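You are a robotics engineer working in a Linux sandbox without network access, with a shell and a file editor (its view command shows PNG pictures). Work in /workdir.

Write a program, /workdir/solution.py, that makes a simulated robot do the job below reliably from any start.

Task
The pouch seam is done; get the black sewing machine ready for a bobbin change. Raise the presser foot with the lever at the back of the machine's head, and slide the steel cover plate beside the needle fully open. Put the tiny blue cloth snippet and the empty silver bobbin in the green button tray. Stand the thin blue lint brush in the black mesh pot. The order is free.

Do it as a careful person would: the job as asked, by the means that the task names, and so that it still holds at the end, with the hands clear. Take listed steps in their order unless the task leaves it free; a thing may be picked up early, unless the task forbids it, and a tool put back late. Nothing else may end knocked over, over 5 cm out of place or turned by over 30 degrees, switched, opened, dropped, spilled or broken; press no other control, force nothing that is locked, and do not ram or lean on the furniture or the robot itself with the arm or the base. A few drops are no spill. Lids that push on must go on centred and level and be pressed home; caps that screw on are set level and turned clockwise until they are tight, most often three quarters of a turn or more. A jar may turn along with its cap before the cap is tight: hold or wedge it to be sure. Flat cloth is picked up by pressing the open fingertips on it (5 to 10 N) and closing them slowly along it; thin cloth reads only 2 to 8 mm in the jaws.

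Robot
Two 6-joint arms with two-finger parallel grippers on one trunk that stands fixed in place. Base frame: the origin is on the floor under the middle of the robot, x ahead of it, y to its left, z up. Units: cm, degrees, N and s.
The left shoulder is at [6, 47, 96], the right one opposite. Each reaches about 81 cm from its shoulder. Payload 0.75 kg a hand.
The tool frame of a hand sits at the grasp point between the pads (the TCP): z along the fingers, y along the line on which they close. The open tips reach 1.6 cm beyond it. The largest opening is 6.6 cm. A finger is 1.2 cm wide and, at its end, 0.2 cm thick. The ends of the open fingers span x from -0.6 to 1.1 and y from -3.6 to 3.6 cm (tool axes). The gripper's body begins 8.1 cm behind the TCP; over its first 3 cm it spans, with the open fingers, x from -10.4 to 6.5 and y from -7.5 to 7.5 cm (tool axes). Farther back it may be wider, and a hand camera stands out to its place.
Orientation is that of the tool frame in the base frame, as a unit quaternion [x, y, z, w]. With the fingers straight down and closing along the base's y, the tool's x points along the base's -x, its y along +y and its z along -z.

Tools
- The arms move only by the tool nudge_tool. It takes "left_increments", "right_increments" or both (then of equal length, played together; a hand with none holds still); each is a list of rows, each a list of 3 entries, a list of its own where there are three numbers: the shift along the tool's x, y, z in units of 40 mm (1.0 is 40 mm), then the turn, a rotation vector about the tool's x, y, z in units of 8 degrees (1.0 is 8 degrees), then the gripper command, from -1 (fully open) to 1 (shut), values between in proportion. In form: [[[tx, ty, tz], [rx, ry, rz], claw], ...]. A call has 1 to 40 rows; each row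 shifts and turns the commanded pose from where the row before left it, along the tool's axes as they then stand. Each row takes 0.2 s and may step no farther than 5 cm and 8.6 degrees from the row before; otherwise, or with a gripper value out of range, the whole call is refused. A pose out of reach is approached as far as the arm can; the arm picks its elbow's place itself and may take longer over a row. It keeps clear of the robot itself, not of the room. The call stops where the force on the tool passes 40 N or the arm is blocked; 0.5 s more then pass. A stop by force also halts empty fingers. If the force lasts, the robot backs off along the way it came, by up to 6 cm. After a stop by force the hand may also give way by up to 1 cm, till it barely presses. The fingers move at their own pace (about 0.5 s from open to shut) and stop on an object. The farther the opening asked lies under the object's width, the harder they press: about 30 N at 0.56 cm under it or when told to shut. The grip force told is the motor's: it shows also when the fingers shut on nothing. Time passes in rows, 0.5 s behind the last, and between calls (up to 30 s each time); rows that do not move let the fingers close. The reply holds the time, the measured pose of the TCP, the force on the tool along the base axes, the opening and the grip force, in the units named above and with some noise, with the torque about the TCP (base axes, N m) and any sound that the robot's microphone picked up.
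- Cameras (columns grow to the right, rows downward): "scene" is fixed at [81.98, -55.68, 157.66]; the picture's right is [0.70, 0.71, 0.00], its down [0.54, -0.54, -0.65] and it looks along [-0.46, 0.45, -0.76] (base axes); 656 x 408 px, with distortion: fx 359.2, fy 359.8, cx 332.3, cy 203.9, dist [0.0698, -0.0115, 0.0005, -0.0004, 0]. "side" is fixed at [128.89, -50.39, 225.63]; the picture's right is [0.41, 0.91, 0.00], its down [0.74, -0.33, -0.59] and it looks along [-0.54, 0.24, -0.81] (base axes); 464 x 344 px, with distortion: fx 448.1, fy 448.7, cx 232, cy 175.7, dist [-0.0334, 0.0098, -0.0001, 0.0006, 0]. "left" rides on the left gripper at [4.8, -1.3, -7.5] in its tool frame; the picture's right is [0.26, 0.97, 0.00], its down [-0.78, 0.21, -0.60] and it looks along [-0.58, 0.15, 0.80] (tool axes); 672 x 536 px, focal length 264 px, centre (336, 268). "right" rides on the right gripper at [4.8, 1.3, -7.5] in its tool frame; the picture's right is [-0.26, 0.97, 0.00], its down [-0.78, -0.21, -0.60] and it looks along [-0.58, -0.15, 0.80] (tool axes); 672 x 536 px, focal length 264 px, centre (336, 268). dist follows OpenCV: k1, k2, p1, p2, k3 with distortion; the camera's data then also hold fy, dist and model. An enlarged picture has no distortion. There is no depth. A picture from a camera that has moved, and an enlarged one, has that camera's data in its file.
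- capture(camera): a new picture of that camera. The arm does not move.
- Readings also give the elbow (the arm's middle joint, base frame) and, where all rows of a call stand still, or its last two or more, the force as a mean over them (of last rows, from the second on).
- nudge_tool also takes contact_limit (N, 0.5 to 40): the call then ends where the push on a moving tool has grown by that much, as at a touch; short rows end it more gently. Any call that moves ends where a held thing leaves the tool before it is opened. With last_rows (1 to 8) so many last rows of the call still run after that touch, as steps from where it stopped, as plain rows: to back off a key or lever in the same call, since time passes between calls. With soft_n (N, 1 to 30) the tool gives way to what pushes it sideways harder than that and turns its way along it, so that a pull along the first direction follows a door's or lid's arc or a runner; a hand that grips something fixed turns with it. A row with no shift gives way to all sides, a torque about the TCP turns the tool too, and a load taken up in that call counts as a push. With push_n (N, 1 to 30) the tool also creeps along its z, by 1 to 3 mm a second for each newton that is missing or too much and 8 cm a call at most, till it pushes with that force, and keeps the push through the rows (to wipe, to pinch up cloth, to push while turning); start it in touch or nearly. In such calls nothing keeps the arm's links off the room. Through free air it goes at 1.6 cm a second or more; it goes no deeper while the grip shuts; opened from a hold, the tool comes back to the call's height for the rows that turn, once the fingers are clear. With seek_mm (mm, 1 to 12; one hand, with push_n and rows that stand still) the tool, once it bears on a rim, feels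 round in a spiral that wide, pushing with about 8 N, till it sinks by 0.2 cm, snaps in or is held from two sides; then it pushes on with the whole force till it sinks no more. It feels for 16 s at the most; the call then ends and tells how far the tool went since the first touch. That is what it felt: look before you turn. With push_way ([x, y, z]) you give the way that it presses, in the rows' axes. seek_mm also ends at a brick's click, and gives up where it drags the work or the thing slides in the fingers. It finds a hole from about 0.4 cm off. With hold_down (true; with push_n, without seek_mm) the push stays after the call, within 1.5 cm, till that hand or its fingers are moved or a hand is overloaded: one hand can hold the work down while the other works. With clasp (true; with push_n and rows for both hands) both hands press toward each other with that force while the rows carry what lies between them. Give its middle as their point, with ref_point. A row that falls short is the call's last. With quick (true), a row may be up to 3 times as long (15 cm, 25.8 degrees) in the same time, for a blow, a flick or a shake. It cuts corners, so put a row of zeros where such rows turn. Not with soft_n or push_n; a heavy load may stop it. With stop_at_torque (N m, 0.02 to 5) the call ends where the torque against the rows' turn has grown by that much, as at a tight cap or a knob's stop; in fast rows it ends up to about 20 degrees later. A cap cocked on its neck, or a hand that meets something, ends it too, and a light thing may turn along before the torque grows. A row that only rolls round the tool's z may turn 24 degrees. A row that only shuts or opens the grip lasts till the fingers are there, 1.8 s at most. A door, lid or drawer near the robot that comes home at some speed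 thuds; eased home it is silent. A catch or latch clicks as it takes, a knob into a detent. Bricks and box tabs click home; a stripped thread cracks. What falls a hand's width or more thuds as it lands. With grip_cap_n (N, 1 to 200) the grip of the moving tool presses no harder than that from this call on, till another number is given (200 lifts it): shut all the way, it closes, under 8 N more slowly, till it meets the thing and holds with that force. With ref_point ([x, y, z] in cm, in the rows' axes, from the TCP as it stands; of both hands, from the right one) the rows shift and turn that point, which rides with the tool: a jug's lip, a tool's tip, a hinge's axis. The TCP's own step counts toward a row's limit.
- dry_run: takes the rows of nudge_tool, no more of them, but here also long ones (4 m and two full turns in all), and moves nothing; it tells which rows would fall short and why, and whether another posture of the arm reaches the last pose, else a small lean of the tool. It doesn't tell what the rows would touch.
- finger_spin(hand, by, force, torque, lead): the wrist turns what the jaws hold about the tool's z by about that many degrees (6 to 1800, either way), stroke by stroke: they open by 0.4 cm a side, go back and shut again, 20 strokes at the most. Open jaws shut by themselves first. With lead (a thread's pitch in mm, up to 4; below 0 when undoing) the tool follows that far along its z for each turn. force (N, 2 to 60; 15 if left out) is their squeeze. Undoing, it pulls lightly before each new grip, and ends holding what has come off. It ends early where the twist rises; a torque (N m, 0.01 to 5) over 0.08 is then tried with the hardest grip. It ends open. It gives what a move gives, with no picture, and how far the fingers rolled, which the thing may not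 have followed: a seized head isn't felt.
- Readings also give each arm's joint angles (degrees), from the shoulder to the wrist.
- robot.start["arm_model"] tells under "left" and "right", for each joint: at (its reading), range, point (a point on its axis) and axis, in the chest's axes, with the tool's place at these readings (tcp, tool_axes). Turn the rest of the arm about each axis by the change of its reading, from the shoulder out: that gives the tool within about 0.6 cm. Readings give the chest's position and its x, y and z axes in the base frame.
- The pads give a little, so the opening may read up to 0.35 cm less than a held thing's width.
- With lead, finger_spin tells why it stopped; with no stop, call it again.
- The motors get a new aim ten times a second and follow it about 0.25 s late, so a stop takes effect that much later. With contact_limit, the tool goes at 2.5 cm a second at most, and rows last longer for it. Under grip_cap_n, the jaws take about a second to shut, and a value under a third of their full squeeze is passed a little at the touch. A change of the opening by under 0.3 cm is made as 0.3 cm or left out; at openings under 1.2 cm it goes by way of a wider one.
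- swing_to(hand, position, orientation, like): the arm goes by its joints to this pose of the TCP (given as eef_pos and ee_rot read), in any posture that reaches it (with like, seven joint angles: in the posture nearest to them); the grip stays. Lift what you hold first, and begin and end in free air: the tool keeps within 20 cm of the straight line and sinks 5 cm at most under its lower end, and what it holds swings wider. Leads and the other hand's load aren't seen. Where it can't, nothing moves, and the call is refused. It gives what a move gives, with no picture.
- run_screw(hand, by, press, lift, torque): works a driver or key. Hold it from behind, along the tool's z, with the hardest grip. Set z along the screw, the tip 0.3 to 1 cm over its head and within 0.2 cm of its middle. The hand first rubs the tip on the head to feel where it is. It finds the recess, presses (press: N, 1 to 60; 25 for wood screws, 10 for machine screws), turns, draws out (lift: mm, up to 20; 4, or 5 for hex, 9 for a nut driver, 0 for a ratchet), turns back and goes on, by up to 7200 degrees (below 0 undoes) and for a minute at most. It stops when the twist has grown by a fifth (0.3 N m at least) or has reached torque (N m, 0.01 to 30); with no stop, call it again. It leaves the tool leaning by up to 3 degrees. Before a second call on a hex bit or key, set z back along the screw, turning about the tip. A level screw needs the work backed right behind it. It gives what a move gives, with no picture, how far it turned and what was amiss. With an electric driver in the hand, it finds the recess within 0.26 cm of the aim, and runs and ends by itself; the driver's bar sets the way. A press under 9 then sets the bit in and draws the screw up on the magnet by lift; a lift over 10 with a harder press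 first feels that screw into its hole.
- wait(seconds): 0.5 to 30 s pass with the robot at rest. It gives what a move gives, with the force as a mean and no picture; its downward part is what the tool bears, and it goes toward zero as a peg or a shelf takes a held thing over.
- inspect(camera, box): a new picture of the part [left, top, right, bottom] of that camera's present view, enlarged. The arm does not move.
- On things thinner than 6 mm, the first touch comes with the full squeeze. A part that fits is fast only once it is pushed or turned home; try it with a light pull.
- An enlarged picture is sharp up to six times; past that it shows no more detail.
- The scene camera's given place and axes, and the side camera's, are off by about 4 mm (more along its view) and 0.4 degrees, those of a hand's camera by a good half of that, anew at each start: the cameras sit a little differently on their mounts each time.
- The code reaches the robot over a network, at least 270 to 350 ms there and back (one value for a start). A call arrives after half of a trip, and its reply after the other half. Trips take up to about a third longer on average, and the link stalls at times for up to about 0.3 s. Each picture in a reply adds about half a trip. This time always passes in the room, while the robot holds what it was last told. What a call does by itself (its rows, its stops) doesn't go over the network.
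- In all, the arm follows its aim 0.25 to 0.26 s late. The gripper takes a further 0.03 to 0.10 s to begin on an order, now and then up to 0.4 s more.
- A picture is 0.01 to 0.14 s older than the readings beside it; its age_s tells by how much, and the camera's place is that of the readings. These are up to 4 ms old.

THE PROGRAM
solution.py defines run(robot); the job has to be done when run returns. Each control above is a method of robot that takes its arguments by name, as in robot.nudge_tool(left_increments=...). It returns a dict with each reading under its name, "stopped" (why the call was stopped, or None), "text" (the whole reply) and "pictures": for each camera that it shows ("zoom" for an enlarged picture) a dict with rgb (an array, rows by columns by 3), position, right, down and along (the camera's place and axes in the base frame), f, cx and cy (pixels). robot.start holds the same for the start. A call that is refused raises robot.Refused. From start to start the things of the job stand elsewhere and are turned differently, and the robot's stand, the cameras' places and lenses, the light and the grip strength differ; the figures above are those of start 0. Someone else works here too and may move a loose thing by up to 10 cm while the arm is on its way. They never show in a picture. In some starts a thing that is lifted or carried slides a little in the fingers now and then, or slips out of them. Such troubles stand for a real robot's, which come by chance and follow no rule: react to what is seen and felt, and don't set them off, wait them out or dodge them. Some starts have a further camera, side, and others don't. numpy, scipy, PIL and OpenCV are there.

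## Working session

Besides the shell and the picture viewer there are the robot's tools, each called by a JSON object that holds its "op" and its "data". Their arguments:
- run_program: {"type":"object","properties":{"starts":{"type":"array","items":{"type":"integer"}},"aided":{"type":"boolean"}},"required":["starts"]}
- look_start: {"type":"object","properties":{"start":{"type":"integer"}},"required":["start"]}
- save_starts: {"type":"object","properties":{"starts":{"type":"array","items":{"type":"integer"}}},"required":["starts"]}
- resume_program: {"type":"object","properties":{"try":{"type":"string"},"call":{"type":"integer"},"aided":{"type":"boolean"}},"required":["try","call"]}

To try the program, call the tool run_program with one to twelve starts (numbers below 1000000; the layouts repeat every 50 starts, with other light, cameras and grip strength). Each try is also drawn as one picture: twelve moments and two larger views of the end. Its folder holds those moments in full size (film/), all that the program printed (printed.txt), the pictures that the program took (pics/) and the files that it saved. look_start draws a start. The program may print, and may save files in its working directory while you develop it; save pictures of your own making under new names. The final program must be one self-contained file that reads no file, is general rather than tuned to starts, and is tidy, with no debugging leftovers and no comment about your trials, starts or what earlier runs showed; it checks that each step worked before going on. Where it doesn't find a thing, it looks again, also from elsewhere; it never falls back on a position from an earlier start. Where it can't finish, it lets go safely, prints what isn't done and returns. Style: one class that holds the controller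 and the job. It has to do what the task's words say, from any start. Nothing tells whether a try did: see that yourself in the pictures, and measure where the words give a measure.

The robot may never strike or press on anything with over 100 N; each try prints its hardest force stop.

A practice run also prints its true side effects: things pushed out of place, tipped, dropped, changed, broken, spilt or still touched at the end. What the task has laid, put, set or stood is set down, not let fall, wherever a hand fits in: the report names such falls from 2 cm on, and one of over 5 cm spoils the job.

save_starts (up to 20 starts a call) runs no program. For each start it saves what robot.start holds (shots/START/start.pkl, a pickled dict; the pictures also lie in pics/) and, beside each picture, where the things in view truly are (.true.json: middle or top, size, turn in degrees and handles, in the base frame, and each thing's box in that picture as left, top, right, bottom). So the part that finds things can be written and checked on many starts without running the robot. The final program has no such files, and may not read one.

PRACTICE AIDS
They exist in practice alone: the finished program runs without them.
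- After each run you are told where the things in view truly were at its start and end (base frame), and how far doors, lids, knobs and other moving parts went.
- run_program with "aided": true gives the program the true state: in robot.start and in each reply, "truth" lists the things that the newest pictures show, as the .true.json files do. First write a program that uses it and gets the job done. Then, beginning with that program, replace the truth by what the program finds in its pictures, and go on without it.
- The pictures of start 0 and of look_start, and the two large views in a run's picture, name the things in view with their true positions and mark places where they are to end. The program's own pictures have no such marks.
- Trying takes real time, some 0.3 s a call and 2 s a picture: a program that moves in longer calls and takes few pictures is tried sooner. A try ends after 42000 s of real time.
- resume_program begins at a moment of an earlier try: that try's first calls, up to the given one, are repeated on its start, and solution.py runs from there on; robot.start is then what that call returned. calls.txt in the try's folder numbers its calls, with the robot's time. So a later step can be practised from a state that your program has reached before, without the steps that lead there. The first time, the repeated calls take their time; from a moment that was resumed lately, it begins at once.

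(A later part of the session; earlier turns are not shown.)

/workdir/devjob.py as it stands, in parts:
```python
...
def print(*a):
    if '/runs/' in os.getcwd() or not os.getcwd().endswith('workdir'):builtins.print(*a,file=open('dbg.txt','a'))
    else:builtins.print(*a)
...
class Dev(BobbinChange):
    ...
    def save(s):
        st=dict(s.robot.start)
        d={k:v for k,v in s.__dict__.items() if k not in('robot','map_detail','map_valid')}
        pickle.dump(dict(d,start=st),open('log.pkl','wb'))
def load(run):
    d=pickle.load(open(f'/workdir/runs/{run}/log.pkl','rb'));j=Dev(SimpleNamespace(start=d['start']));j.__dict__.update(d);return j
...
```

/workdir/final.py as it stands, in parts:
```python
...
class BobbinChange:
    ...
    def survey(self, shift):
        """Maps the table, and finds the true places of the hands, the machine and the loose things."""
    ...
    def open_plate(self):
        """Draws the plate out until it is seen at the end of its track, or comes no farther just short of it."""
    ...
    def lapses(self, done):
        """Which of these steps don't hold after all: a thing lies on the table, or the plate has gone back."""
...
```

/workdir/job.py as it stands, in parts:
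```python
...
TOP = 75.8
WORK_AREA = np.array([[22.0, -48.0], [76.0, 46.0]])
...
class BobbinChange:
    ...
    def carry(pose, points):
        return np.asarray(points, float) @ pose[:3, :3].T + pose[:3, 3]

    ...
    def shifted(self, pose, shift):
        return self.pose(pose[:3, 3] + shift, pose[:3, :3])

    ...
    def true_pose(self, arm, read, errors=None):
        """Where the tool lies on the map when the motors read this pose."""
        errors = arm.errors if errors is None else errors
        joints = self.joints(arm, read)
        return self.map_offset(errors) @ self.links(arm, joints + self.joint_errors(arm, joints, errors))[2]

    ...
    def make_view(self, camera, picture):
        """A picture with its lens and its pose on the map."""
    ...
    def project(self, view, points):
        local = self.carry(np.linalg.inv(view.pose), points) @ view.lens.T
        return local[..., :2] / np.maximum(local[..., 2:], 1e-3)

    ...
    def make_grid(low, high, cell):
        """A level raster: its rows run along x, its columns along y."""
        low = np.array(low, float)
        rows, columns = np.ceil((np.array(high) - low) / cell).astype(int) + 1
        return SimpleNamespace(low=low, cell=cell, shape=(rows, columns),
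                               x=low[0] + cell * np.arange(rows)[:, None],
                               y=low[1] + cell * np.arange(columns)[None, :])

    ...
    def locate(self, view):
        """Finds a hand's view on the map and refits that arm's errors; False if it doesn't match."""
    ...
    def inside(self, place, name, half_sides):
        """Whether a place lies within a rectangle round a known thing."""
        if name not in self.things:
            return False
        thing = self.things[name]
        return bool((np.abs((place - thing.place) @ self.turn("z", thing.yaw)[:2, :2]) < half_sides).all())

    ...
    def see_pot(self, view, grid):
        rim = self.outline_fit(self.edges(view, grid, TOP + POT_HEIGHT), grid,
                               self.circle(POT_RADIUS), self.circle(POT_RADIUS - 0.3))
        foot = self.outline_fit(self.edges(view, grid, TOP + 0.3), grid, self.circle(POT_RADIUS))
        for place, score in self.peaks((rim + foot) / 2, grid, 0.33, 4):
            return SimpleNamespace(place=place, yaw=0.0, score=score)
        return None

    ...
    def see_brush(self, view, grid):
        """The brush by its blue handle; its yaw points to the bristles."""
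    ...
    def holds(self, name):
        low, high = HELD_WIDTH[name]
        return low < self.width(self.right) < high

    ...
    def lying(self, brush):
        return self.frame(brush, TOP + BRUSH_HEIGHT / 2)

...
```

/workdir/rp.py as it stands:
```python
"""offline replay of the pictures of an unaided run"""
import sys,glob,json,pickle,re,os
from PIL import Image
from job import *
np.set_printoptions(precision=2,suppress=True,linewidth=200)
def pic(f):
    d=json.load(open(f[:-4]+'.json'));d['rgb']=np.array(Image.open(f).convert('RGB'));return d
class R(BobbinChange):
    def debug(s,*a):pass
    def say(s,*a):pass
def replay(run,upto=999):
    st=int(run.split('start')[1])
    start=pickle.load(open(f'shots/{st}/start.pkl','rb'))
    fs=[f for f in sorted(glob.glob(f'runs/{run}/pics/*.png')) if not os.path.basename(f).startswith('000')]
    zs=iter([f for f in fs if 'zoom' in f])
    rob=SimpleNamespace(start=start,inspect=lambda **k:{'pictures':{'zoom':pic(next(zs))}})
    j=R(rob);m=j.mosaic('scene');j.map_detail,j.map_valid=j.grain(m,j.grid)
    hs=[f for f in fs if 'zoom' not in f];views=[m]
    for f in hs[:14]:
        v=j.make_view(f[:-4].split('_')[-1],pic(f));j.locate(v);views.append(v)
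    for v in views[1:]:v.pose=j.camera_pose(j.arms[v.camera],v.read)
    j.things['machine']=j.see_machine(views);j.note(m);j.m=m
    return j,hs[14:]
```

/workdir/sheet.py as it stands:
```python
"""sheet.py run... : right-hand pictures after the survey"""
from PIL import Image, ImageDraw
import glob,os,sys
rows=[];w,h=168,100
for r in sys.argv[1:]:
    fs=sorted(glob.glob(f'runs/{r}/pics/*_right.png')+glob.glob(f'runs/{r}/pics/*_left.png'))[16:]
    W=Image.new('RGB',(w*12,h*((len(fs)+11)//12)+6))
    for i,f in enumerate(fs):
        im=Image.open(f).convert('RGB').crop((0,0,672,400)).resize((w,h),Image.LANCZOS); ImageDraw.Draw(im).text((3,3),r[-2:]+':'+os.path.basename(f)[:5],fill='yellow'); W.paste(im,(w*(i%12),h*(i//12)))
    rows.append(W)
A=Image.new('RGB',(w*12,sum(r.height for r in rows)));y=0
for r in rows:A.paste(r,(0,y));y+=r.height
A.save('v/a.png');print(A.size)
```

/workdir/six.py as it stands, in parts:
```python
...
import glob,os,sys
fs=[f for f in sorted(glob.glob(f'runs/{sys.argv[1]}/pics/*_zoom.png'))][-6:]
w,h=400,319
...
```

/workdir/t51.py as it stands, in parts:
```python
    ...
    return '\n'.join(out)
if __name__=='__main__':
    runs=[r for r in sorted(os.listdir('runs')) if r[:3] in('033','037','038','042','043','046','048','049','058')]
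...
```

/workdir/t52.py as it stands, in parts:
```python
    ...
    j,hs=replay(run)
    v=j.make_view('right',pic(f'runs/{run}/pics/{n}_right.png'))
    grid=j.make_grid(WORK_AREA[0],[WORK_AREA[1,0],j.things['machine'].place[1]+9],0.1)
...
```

View /workdir/v/a.png

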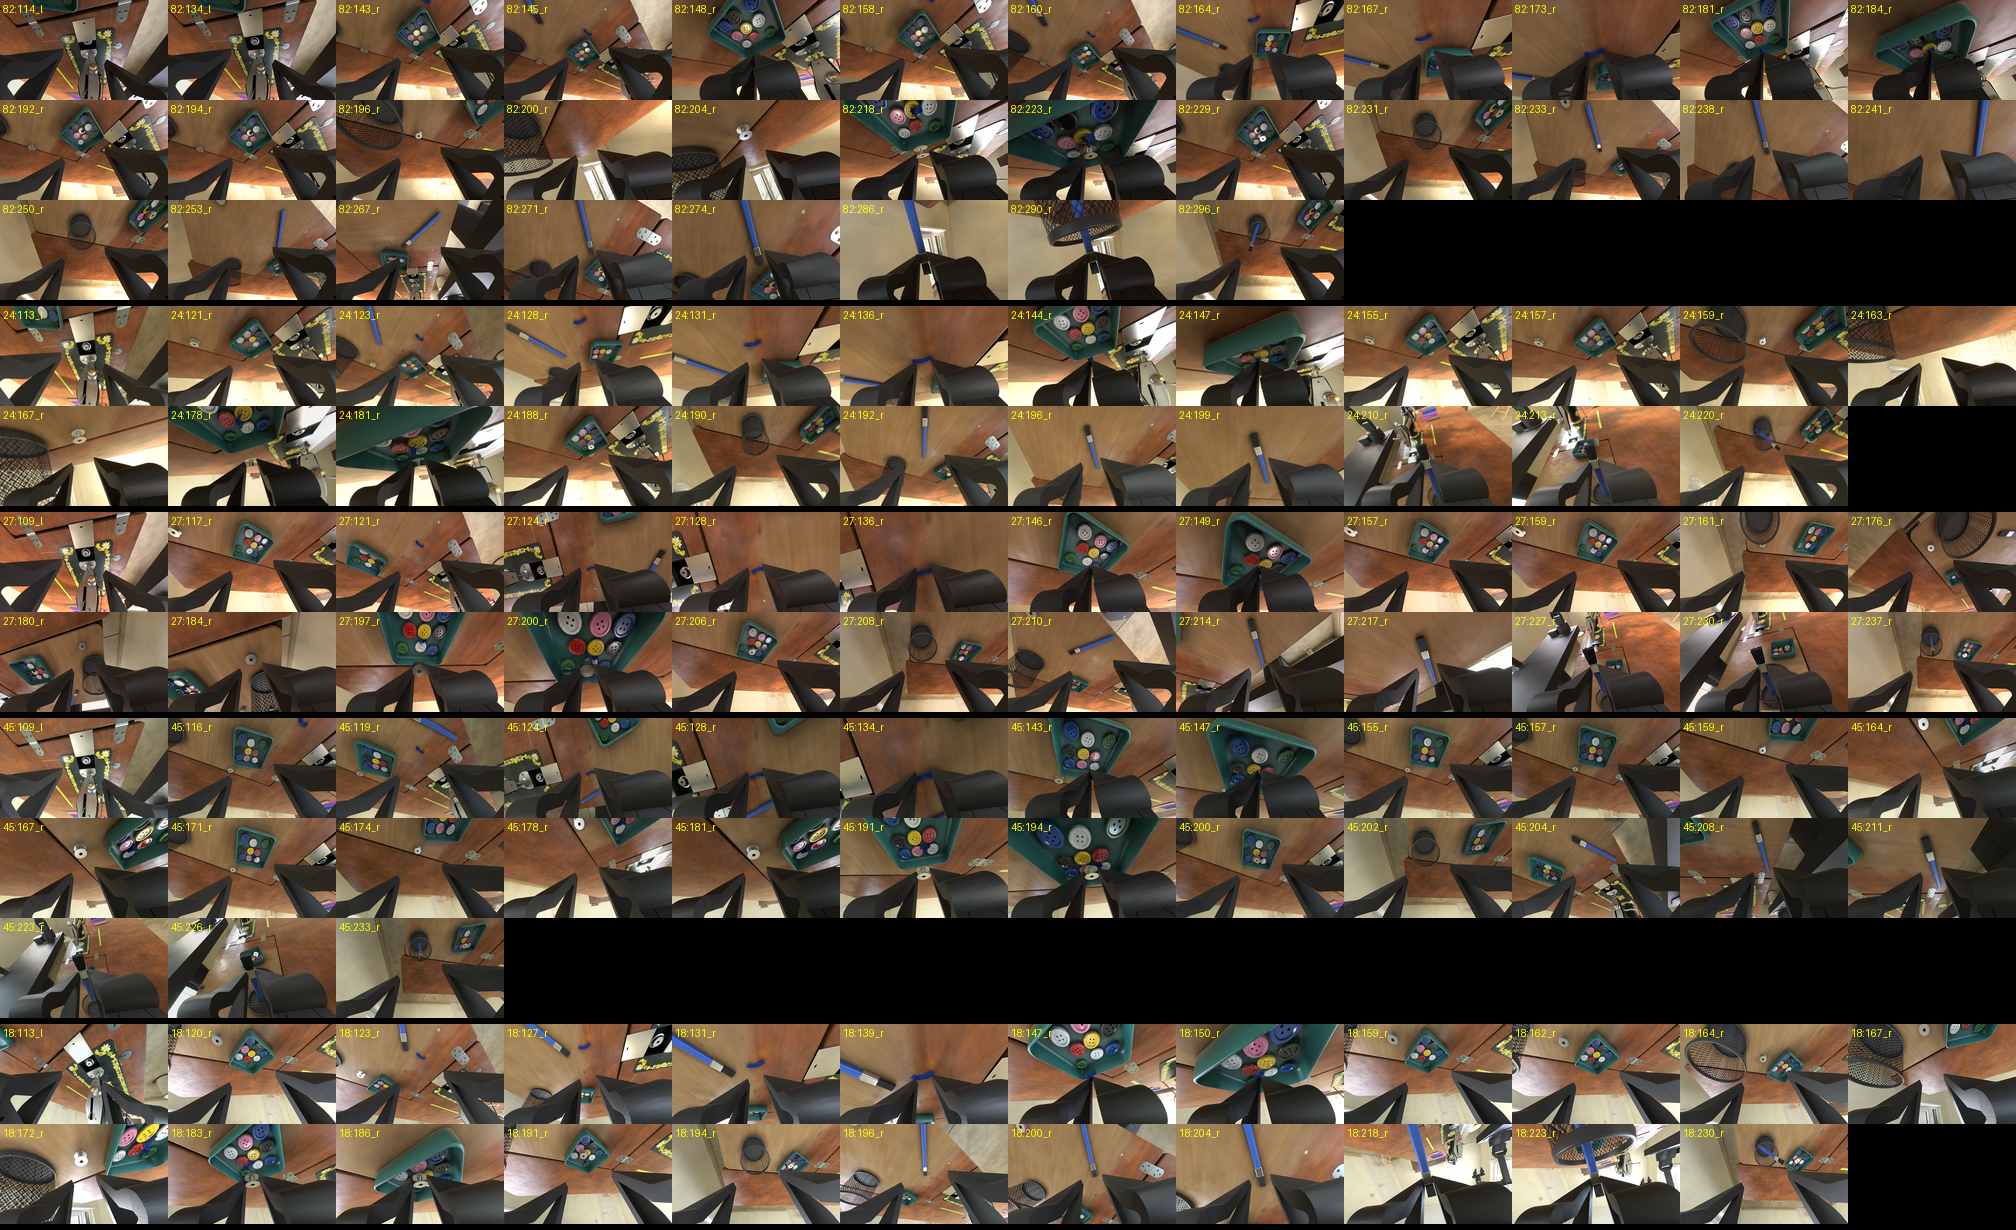

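```bash
cd /workdir && cp final.py final_v7.py && cat > solution.py <<'E'
import sys
sys.path.insert(0,'/workdir')
from devjob import *
import builtins
def run(robot):
    j=Dev(robot)
    j.survey([0,0,0])
    j.plate_open=5.2
    builtins.print('shut plate believed open ->',j.lapses(['plate']),j.plate_open)
    builtins.print('open',j.open_plate(),j.plate_open)
    builtins.print('after ->',j.lapses(['plate']),j.plate_open)
E
```

```text
(no output)
```

{"op": "run_program", "data": {"starts": [532], "aided": true}}

```text
start 532: the program ran to its end; ended at 241 s after 102 calls; force stops 0; side effects: none; picture: runs/061_start532/film.png
truly, at the start (base frame, cm): presser foot lever middle [34.9, 20.3, 83.9], turned to -0.0 degrees (shut 0.0, open 80.0); slide plate middle [40.0, 15.6, 75.9], slid to 0.0 (shut 0.0, open 5.2); cloth snippet middle [37.2, -2.9, 76.0], its own corners [[37.8, -3.7, 75.8], [37.5, -1.6, 75.8], [36.7, -1.5, 76.0], [36.8, -4.0, 76.2]], 100% lying open; button tray middle [44.2, 1.0, 77.1], turned 74.0 degrees; empty bobbin middle [59.7, -11.5, 76.4], turned -68.0 degrees; lint brush middle [37.9, -19.6, 76.2], turned 42.0 degrees; pen pot middle [55.0, -20.9, 80.7], turned 20.0 degrees; foot pressure screw middle [38.2, 20.4, 95.6], turned to 0.0 degrees (shut -180.0, open 180.0); thread take-up lever middle [40.0, 18.7, 92.0], slid to -0.0 (shut -3.5, open 1.2); thread tension dial middle [38.1, 17.8, 86.1], turned to 0.0 degrees (shut -120.0, open 120.0); needle bar middle [39.6, 20.1, 86.5], slid to 0.77 (shut -0.3, open 2.9); presser foot middle [38.4, 20.0, 81.6], slid to -0.0 (shut 0.0, open 1.0); navy thread spool middle [40.0, 41.8, 96.8], turned 90.0 degrees; button middle [40.8, -1.0, 76.4], turned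 -69.0 degrees; button middle [43.8, -2.2, 76.4], turned -180.0 degrees; button middle [42.1, 1.2, 76.4], turned -32.0 degrees
truly, at the end (base frame, cm): presser foot lever middle [34.9, 20.3, 83.9], turned to -0.0 degrees (shut 0.0, open 80.0); slide plate middle [40.0, 10.4, 75.9], slid to 5.2 (shut 0.0, open 5.2); cloth snippet middle [37.2, -2.9, 76.0], its own corners [[37.8, -3.7, 75.8], [37.5, -1.6, 75.8], [36.7, -1.5, 76.0], [36.8, -4.0, 76.2]], 100% lying open; button tray middle [44.2, 1.0, 77.1], turned 74.0 degrees; empty bobbin middle [59.7, -11.5, 76.4], turned -68.0 degrees; lint brush middle [37.9, -19.6, 76.2], turned 42.0 degrees; pen pot middle [55.0, -20.9, 80.7], turned 20.0 degrees; hand crank middle [40.0, 59.8, 95.6], turned to -0.0 degrees (shut 0.0, open 360.0); bobbin winder lever middle [36.9, 46.2, 95.4], turned to 0.0 degrees (shut 0.0, open 50.0); hand wheel middle [40.0, 51.9, 90.3], turned to -0.0 degrees (shut 0.0, open 360.0); pink thread spool middle [29.5, 83.0, 77.9], turned 90.0 degrees; winder spindle middle [41.2, 45.8, 95.0], turned to 0.0 degrees (shut 0.0, open 360.0); pink bobbin middle [34.0, -29.0, 76.4], turned 90.0 degrees; navy thread spool middle [40.0, 41.8, 96.8], turned 90.0 degrees; black thread spool middle [27.9, 92.4, 77.9], turned 90.0 degrees; white thread spool middle [32.2, 89.4, 77.9], turned 90.0 degrees
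truly, parts that move: presser foot lever turns from 0 (shut) to 80 (open) degrees: -0 at the start, -0 to -0 on the way, -0 at the end; slide plate slides from 0 (shut) to 52 (open) mm: 0 at the start, 0 to 52 on the way, 52 at the end; foot pressure screw turns from -180 (shut) to 180 (open) degrees: 0 at the start, 0 to 0 on the way, 0 at the end; thread take-up lever slides from -35 (shut) to 12 (open) mm: -0 at the start, -0 to -0 on the way, -0 at the end; thread tension dial turns from -120 (shut) to 120 (open) degrees: 0 at the start, 0 to 0 on the way, 0 at the end; needle bar slides from -3 (shut) to 29 (open) mm: 7.7 at the start, 7.7 to 7.7 on the way, 7.7 at the end; presser foot slides from 0 (shut) to 10 (open) mm: -0 at the start, -0 to -0 on the way, -0 at the end; table leaf turns from 0 (shut) to 119 (open) degrees: -0 at the start, -0 to -0 on the way, -0 at the end
shut plate believed open -> ['plate'] 0.060289488260812533
open True 5.360668116462967
after -> [] 5.360668116462967
```

```bash
cd /workdir && cp final_v7.py solution.py && cmp final.py solution.py
```

```text
(no output)
```

{"op": "run_program", "data": {"starts": [532]}}

```text
start 532: the program ran to its end; ended at 803 s after 404 calls; force stops 0; side effects: pen pot was pushed out of place; picture: runs/062_start532/film.png
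truly, at the start (base frame, cm): presser foot lever middle [34.9, 20.3, 83.9], turned to -0.0 degrees (shut 0.0, open 80.0); slide plate middle [40.0, 15.6, 75.9], slid to 0.0 (shut 0.0, open 5.2); cloth snippet middle [37.2, -2.9, 76.0], its own corners [[37.8, -3.7, 75.8], [37.5, -1.6, 75.8], [36.7, -1.5, 76.0], [36.8, -4.0, 76.2]], 100% lying open; button tray middle [44.2, 1.0, 77.1], turned 74.0 degrees; empty bobbin middle [59.7, -11.5, 76.4], turned -68.0 degrees; lint brush middle [37.9, -19.6, 76.2], turned 42.0 degrees; pen pot middle [55.0, -20.9, 80.7], turned 20.0 degrees; foot pressure screw middle [38.2, 20.4, 95.6], turned to 0.0 degrees (shut -180.0, open 180.0); thread take-up lever middle [40.0, 18.7, 92.0], slid to -0.0 (shut -3.5, open 1.2); thread tension dial middle [38.1, 17.8, 86.1], turned to 0.0 degrees (shut -120.0, open 120.0); needle bar middle [39.6, 20.1, 86.5], slid to 0.77 (shut -0.3, open 2.9); presser foot middle [38.4, 20.0, 81.6], slid to -0.0 (shut 0.0, open 1.0); navy thread spool middle [40.0, 41.8, 96.8], turned 90.0 degrees; button middle [40.8, -1.0, 76.4], turned -69.0 degrees; button middle [43.8, -2.2, 76.4], turned -180.0 degrees; button middle [42.1, 1.2, 76.4], turned -32.0 degrees
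truly, at the end (base frame, cm): presser foot lever middle [33.0, 20.3, 88.2], turned to 80.0 degrees (shut 0.0, open 80.0); slide plate middle [40.0, 10.4, 75.9], slid to 5.2 (shut 0.0, open 5.2); cloth snippet middle [46.0, 0.2, 76.6], its own corners [[46.3, 0.7, 76.7], [46.0, 0.8, 76.2], [45.2, 0.4, 76.3], [46.4, -0.3, 76.2]], 68% lying open; button tray middle [45.9, 0.6, 77.1], turned 77.0 degrees; empty bobbin middle [46.5, 2.4, 77.1], turned 2.0 degrees; lint brush middle [54.1, -17.9, 83.6], turned -32.0 degrees; pen pot middle [51.5, -17.0, 80.7], turned 13.0 degrees; hand crank middle [40.0, 59.8, 95.6], turned to -0.0 degrees (shut 0.0, open 360.0); bobbin winder lever middle [36.9, 46.2, 95.4], turned to 0.0 degrees (shut 0.0, open 50.0); hand wheel middle [40.0, 51.9, 90.3], turned to -0.0 degrees (shut 0.0, open 360.0); pink thread spool middle [29.5, 83.0, 77.9], turned 90.0 degrees; pink bobbin middle [34.0, -29.0, 76.4], turned 90.0 degrees; winder spindle middle [41.2, 45.8, 95.0], turned to 0.0 degrees (shut 0.0, open 360.0); navy thread spool middle [40.0, 41.8, 96.8], turned 90.0 degrees; black thread spool middle [27.9, 92.4, 77.9], turned 90.0 degrees; white thread spool middle [32.2, 89.4, 77.9], turned 90.0 degrees
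truly, parts that move: presser foot lever turns from 0 (shut) to 80 (open) degrees: -0 at the start, -0 to 80 on the way, 80 at the end; slide plate slides from 0 (shut) to 52 (open) mm: 0 at the start, 0 to 52 on the way, 52 at the end; foot pressure screw turns from -180 (shut) to 180 (open) degrees: 0 at the start, 0 to 0 on the way, 0 at the end; thread take-up lever slides from -35 (shut) to 12 (open) mm: -0 at the start, -0 to -0 on the way, -0 at the end; thread tension dial turns from -120 (shut) to 120 (open) degrees: 0 at the start, 0 to 0 on the way, 0 at the end; needle bar slides from -3 (shut) to 29 (open) mm: 7.7 at the start, 7.7 to 7.7 on the way, 7.7 at the end; presser foot slides from 0 (shut) to 10 (open) mm: -0 at the start, -0 to 8.3 on the way, 8.3 at the end; table leaf turns from 0 (shut) to 119 (open) degrees: -0 at the start, -0 to -0 on the way, -0 at the end
All done.
```

```bash
cd /workdir; sed -n 100,410p runs/062_start532/calls.txt | awk '{printf "%s:%s ", $1,substr($4,1,1)}'; ls runs/062_start532/pics/*.png | xargs -n1 basename | sed 's/.png//' | tr '\n' ' '; ls runs/062_start532/film; python sheet.py 062_start532
```

```text
100:c 101:n 102:n 103:n 104:n 105:n 106:n 107:c 108:n 109:c 110:n 111:n 112:i 113:c 114:n 115:n 116:n 117:n 118:n 119:n 120:c 121:n 122:c 123:n 124:i 125:c 126:n 127:i 128:c 129:n 130:n 131:n 132:n 133:n 134:c 135:n 136:n 137:n 138:n 139:n 140:i 141:c 142:n 143:i 144:c 145:n 146:n 147:n 148:n 149:n 150:n 151:c 152:n 153:c 154:n 155:c 156:n 157:i 158:c 159:n 160:n 161:i 162:c 163:n 164:n 165:n 166:n 167:n 168:n 169:n 170:n 171:n 172:n 173:n 174:n 175:i 176:c 177:n 178:i 179:c 180:n 181:n 182:n 183:n 184:c 185:n 186:c 187:n 188:n 189:c 190:n 191:i 192:c 193:n 194:i 195:c 196:n 197:n 198:n 199:n 200:n 201:n 202:n 203:n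 204:i 205:c 206:n 207:n 208:i 209:c 210:n 211:n 212:i 213:c 214:n 215:i 216:c 217:n 218:n 219:i 220:c 221:n 222:i 223:c 224:n 225:n 226:i 227:c 228:n 229:i 230:c 231:n 232:n 233:i 234:c 235:n 236:i 237:c 238:n 239:n 240:n 241:n 242:n 243:n 244:n 245:n 246:n 247:n 248:n 249:n 250:c 251:n 252:n 253:i 254:n 255:n 256:n 257:c 258:n 259:n 260:i 261:i 262:i 263:i 264:i 265:i 266:i 267:i 268:i 269:n 270:n 271:c 272:n 273:i 274:c 275:n 276:i 277:c 278:n 279:n 280:n 281:n 282:n 283:n 284:n 285:n 286:n 287:n 288:n 289:n 290:c 291:n 292:c 293:n 294:c 295:n 296:i 297:c 298:n 299:i 300:c 301:n 302:n 303:n 304:n 305:n 306:n 307:n 308:n 309:n 310:n 311:n 312:n 313:n 314:n 315:c 316:n 317:c 318:n 319:i 320:c 321:n 322:i 323:c 324:n 325:n 326:n 327:n 328:n 329:n 330:n 331:n 332:n 333:n 334:n 335:n 336:c 337:n 338:n 339:i 340:n 341:n 342:c 343:n 344:n 345:i 346:i 347:i 348:i 349:i 350:i 351:i 352:i 353:i 354:n 355:n 356:c 357:n 358:c 359:n 360:c 361:n 362:c 363:n 364:c 365:n 366:i 367:c 368:n 369:i 370:c 371:n 372:n 373:n 374:n 375:n 376:n 377:n 378:n 379:n 380:n 381:n 382:i 383:c 384:n 385:i 386:c 387:n 388:n 389:n 390:n 391:n 392:c 393:n 394:n 395:i 396:i 397:i 398:i 399:i 400:i 401:i 402:i 403:i 404:i 000_left 000_right 000_scene 000_side 004_zoom 005_zoom 007_zoom 008_zoom 009_zoom 010_zoom 011_zoom 012_zoom 013_zoom 017_left 020_left 023_left 026_left 028_left 031_left 034_left 039_right 042_right 045_right 048_right 051_right 054_right 057_right 105_left 127_left 136_right 138_right 141_zoom 142_right 150_right 152_right 155_zoom 156_right 158_zoom 159_right 165_right 172_zoom 173_right 175_zoom 176_right 184_right 186_right 189_right 191_zoom 192_right 195_zoom 196_right 210_zoom 211_right 214_zoom 215_right 220_right 222_right 226_right 228_zoom 229_right 231_zoom 232_right 242_zoom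 243_right 246_zoom 247_right 250_zoom 251_right 253_zoom 254_right 258_zoom 259_right 261_zoom 262_right 265_zoom 266_right 268_zoom 269_right 273_zoom 274_right 276_zoom 277_right 291_right 294_zoom 298_right 302_zoom 303_zoom 304_zoom 305_zoom 306_zoom 307_zoom 308_zoom 309_zoom 310_zoom 313_right 315_zoom 316_right 318_zoom 319_right 333_right 335_right 337_right 340_zoom 341_right 343_zoom 344_right 360_right 362_right 364_zoom 365_right 367_zoom 368_right 382_right 385_zoom 388_right 391_zoom 392_zoom 393_zoom 394_zoom 395_zoom 396_zoom 397_zoom 398_zoom 399_zoom 403_right 405_right 407_right 409_right 411_right 413_zoom 414_right 416_zoom 417_right 430_zoom 431_right 433_zoom 434_right 440_right 444_zoom 445_zoom 446_zoom 447_zoom 448_zoom 449_zoom 450_zoom 451_zoom 452_zoom 453_zoom 00_0s.png
01_31s.png
02_75s.png
03_105s.png
04_134s.png
05_192s.png
06_249s.png
07_351s.png
08_438s.png
09_542s.png
10_749s.png
11_803s.png
(2016, 506)
```

View /workdir/v/a.png

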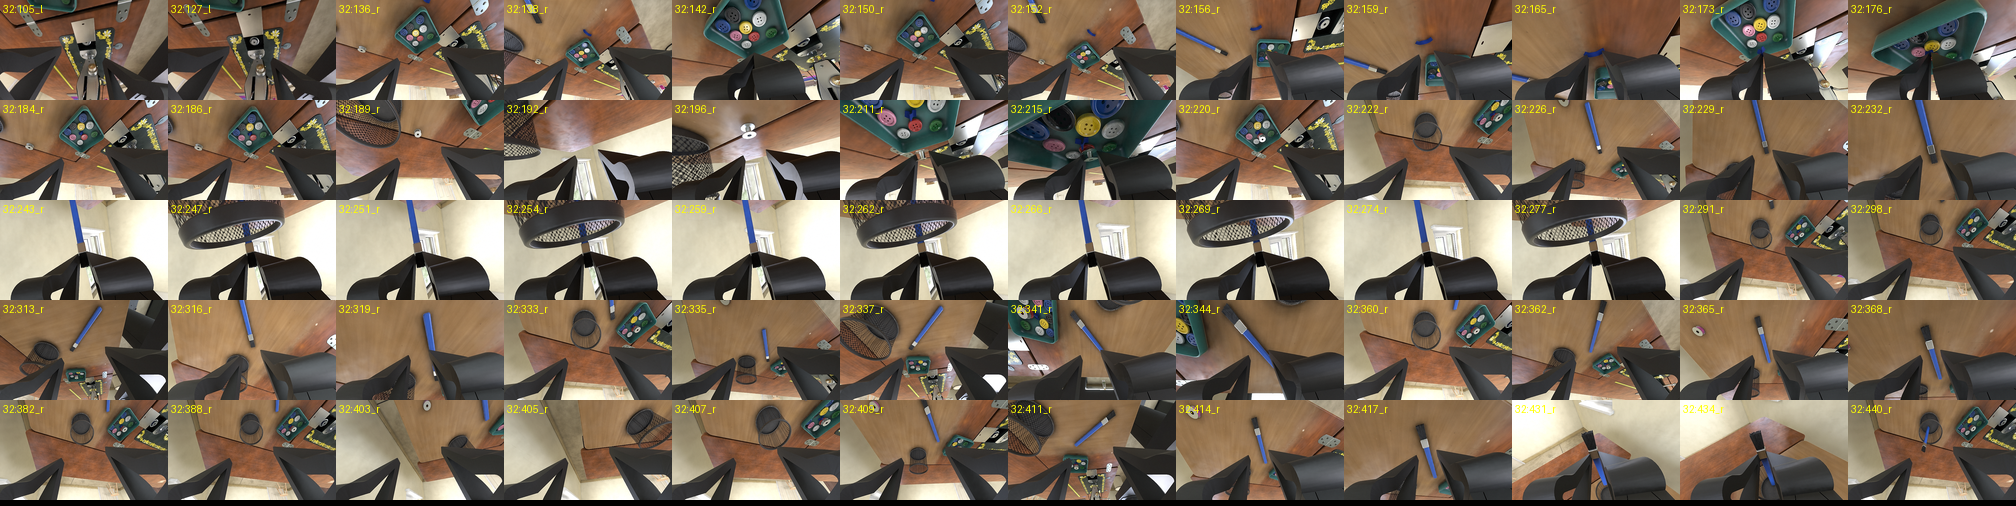

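```bash
cd /workdir && python - <<'E'
from PIL import Image,ImageDraw
ns=['242_zoom','246_zoom','250_zoom','253_zoom','273_zoom','276_zoom']
W=Image.new('RGB',(1968,816+536))
for i,n in enumerate(ns):
    im=Image.open(f'runs/062_start532/pics/{n}.png').convert('RGB').resize((656,408));ImageDraw.Draw(im).text((3,3),n,fill='yellow');W.paste(im,(656*(i%3),408*(i//3)))
for i,n in enumerate(['062_start532/pics/243_right','062_start532/pics/247_right','058_start532/pics/428_right']):
    W.paste(Image.open(f'runs/{n}.png').convert('RGB').crop((8,0,664,536)),(656*i,816))
W.save('v/a.png')
E
```

```text
(no output)
```

View /workdir/v/a.png

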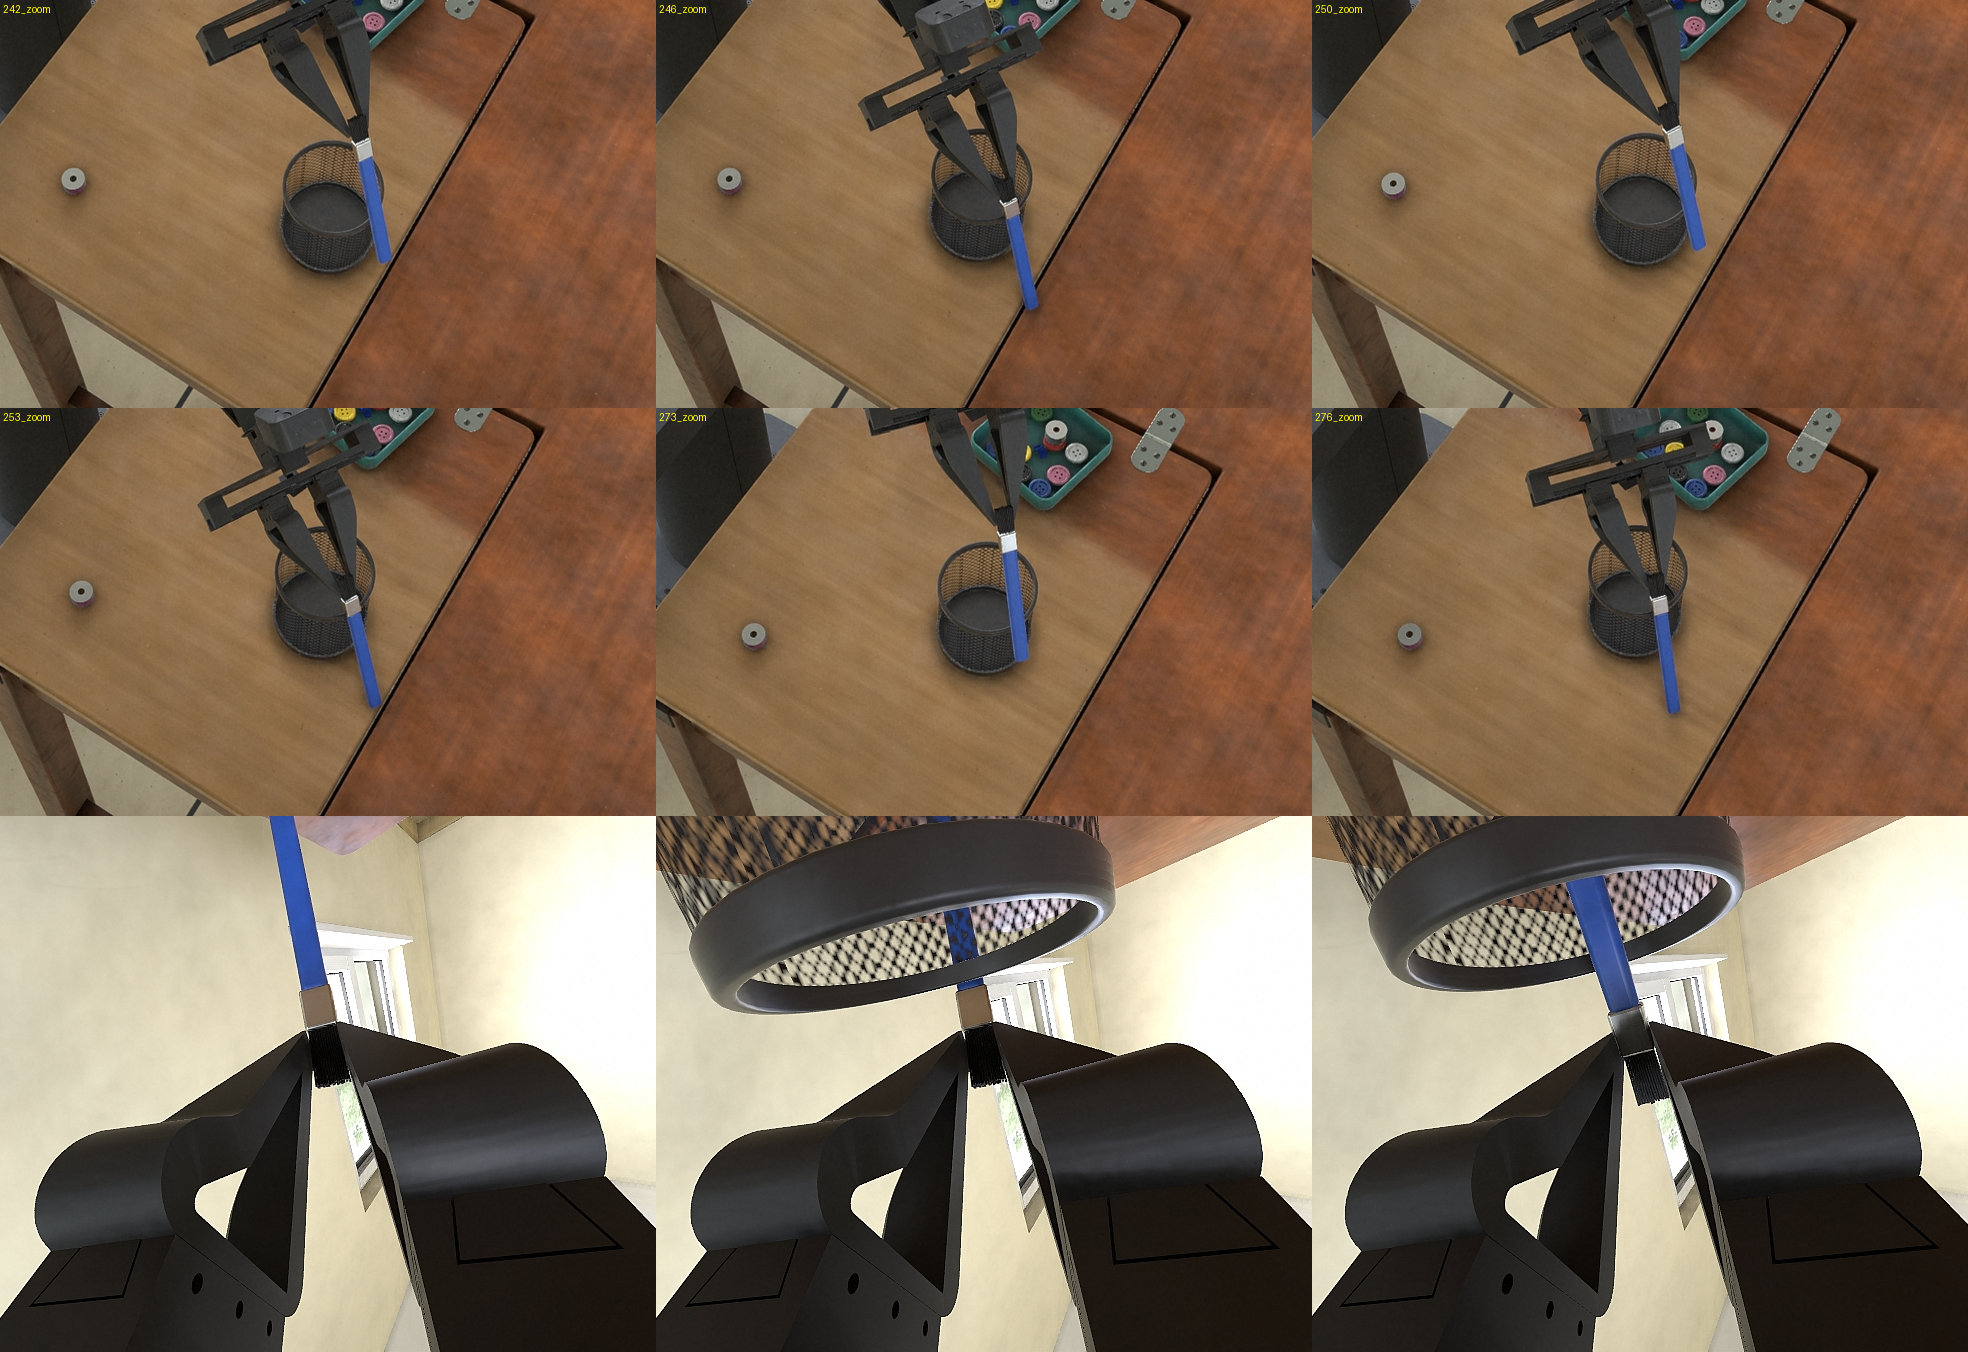

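```bash
cd /workdir; cat > t53.py <<'E'
"""collect the views taken with the brush in hand above/in the pot"""
from rp import *
from multiprocessing import Pool
import cv2;cv2.setNumThreads(1)
def one(run):
    j,hs=replay(run);arm=j.right;out=[]
    fs=sorted(glob.glob(f'runs/{run}/pics/*.png'))
    grid=j.make_grid(WORK_AREA[0],[WORK_AREA[1,0],j.things['machine'].place[1]+9],0.1)
    hold=None
    for a,f in zip(fs,fs[1:]):
        if f not in hs or not f.endswith('right.png'):continue
        v=j.make_view('right',pic(f))
        if not a.endswith('zoom.png'):
            j.locate(v);b=j.see_brush(v,grid)
            if b:j.things['brush']=b
            p=j.see_pot(v,grid)
            if p:j.things['pot']=p
            continue
        pose=j.true_pose(arm,v.read)
        b=j.things.get('brush')
        if b and pose[2,3]<TOP+7.5 and j.inside(pose[:2,3],'brush',[7.5,1.6]):
            hold=np.linalg.inv(j.shifted(pose,[0,0,-4]))@j.lying(b)
        elif hold is not None and np.linalg.norm(pose[:2,3]-j.things['pot'].place)<12 and pose[2,3]>TOP+9 and pose[2,2]>-0.75:
            out.append(dict(run=run,n=os.path.basename(f)[:3],hand=v,scene=j.make_view('scene',pic(a)),pose=pose,hold=hold,pot=j.things['pot'].place,mount=arm.mount))
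    return out
if __name__=='__main__':
    runs=[r for r in sorted(os.listdir('runs')) if r[:3] in('033','037','038','042','043','046','048','049','058','062')]
    with Pool(2) as p:res=sum(p.map(one,runs,1),[])
    pickle.dump(res,open('v/holds.pkl','wb'));print(len(res),len({r['run'] for r in res}))
E
python t53.py > v/t53.txt 2>&1; cat v/t53.txt
```

```text
Still running in the background as job /tmp/bash_jobs.1000/e80a2e7896e2 (pid 15890).
```

```bash
cd /workdir && cat v/t53.txt; cat > t54.py <<'E'
from rp import *
from PIL import ImageDraw
res=pickle.load(open('v/holds.pkl','rb'))
j=R(SimpleNamespace(start=pickle.load(open('shots/532/start.pkl','rb'))))
seen={};sel=[]
for r in res:
    if r['pose'][2,3]>TOP+18 and r['run'] not in seen: seen[r['run']]=1;sel.append(r)
print(len(sel))
w,h=224,180
W=Image.new('RGB',(w*9,h*((len(sel)+8)//9)))
for i,r in enumerate(sel):
    v=r['hand'];im=Image.fromarray(v.rgb);d=ImageDraw.Draw(im)
    for y in(-.65,.65):
        u=j.project(v,j.carry(r['pose']@r['hold'],[[a,y,.4] for a in(-7.5,3.8)]));d.line(u.ravel().tolist(),fill='magenta',width=3)
    im=im.resize((w,h),Image.LANCZOS);ImageDraw.Draw(im).text((2,2),r['run'][9:]+':'+r['n'],fill='red');W.paste(im,(w*(i%9),h*(i//9)))
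W.save('v/a.png')
E
python t54.py
```

```text
121 55
55
```

View /workdir/v/a.png

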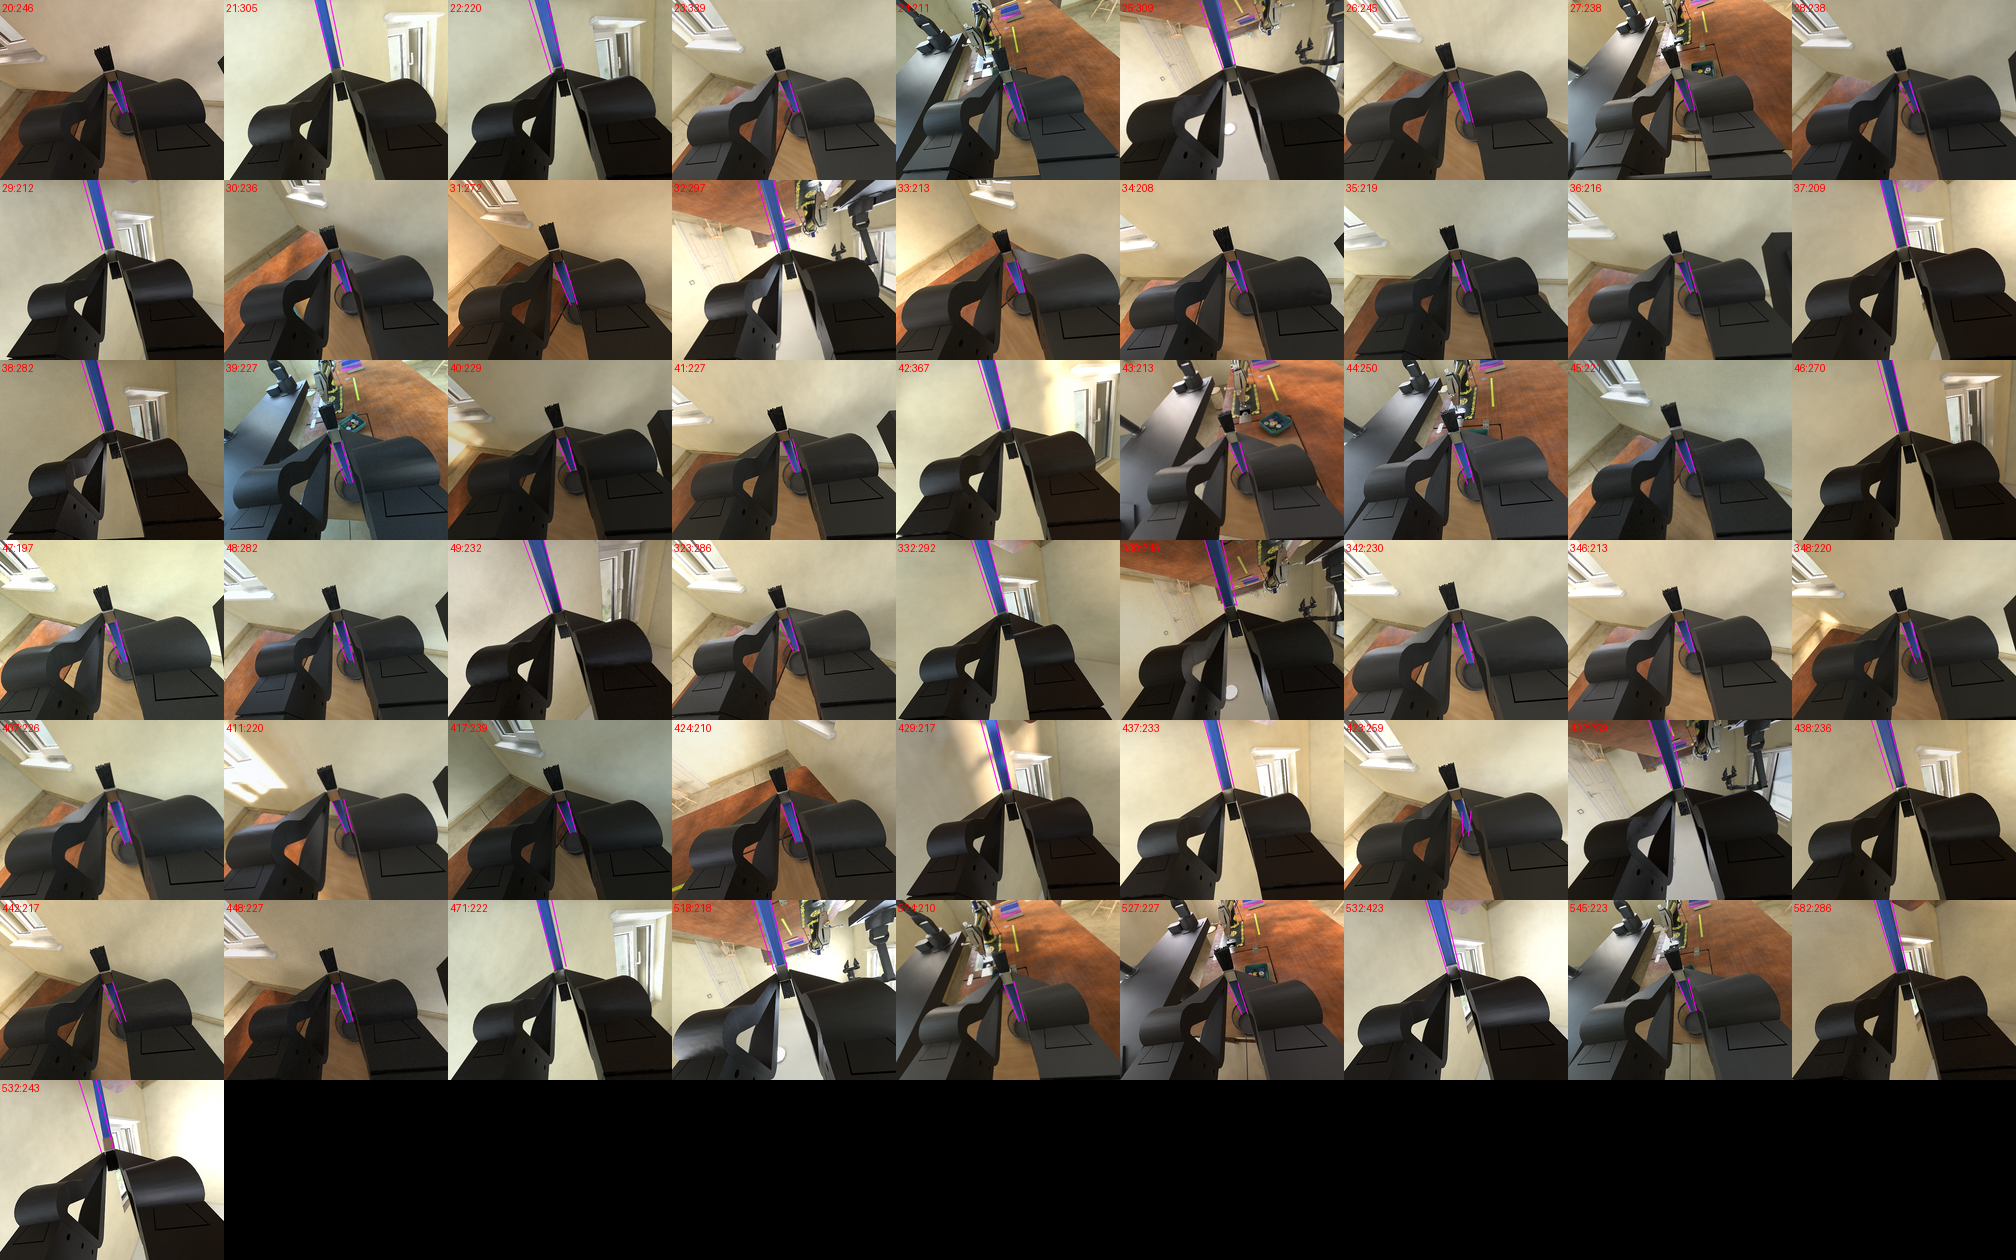

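```bash
cd /workdir && cat > t55.py <<'E'
from rp import *
res=pickle.load(open('v/holds.pkl','rb'))
j=R(SimpleNamespace(start=pickle.load(open('shots/532/start.pkl','rb'))))
# straightened strips of the handle in hand and scene views
rows=[]
for r in res[::9]+res[-12:-8]:
    row=[]
    for v in (r['hand'],r['scene']):
        fr=r['pose']@r['hold'];eye=j.carry(np.linalg.inv(fr),v.pose[:3,3])
        side=np.array([0,-eye[2],eye[1]]);side/=np.linalg.norm(side)
        a=np.arange(-9.5,8.5,.02);b=np.arange(-1.5,1.5,.02)
        P=a[None,:,None]*[1,0,0]+b[:,None,None]*side
        u=j.project(v,j.carry(fr,P)).astype(np.float32)
        im=cv2.remap(v.rgb,u,None,cv2.INTER_LINEAR);im[::25,::5]=255;im[::5,25::50]=255
        row.append(im[::2,::1])
    rows.append(np.hstack(row))
Image.fromarray(np.vstack(rows)).save('v/a.png')
E
python t55.py
```

```text
(no output)
```

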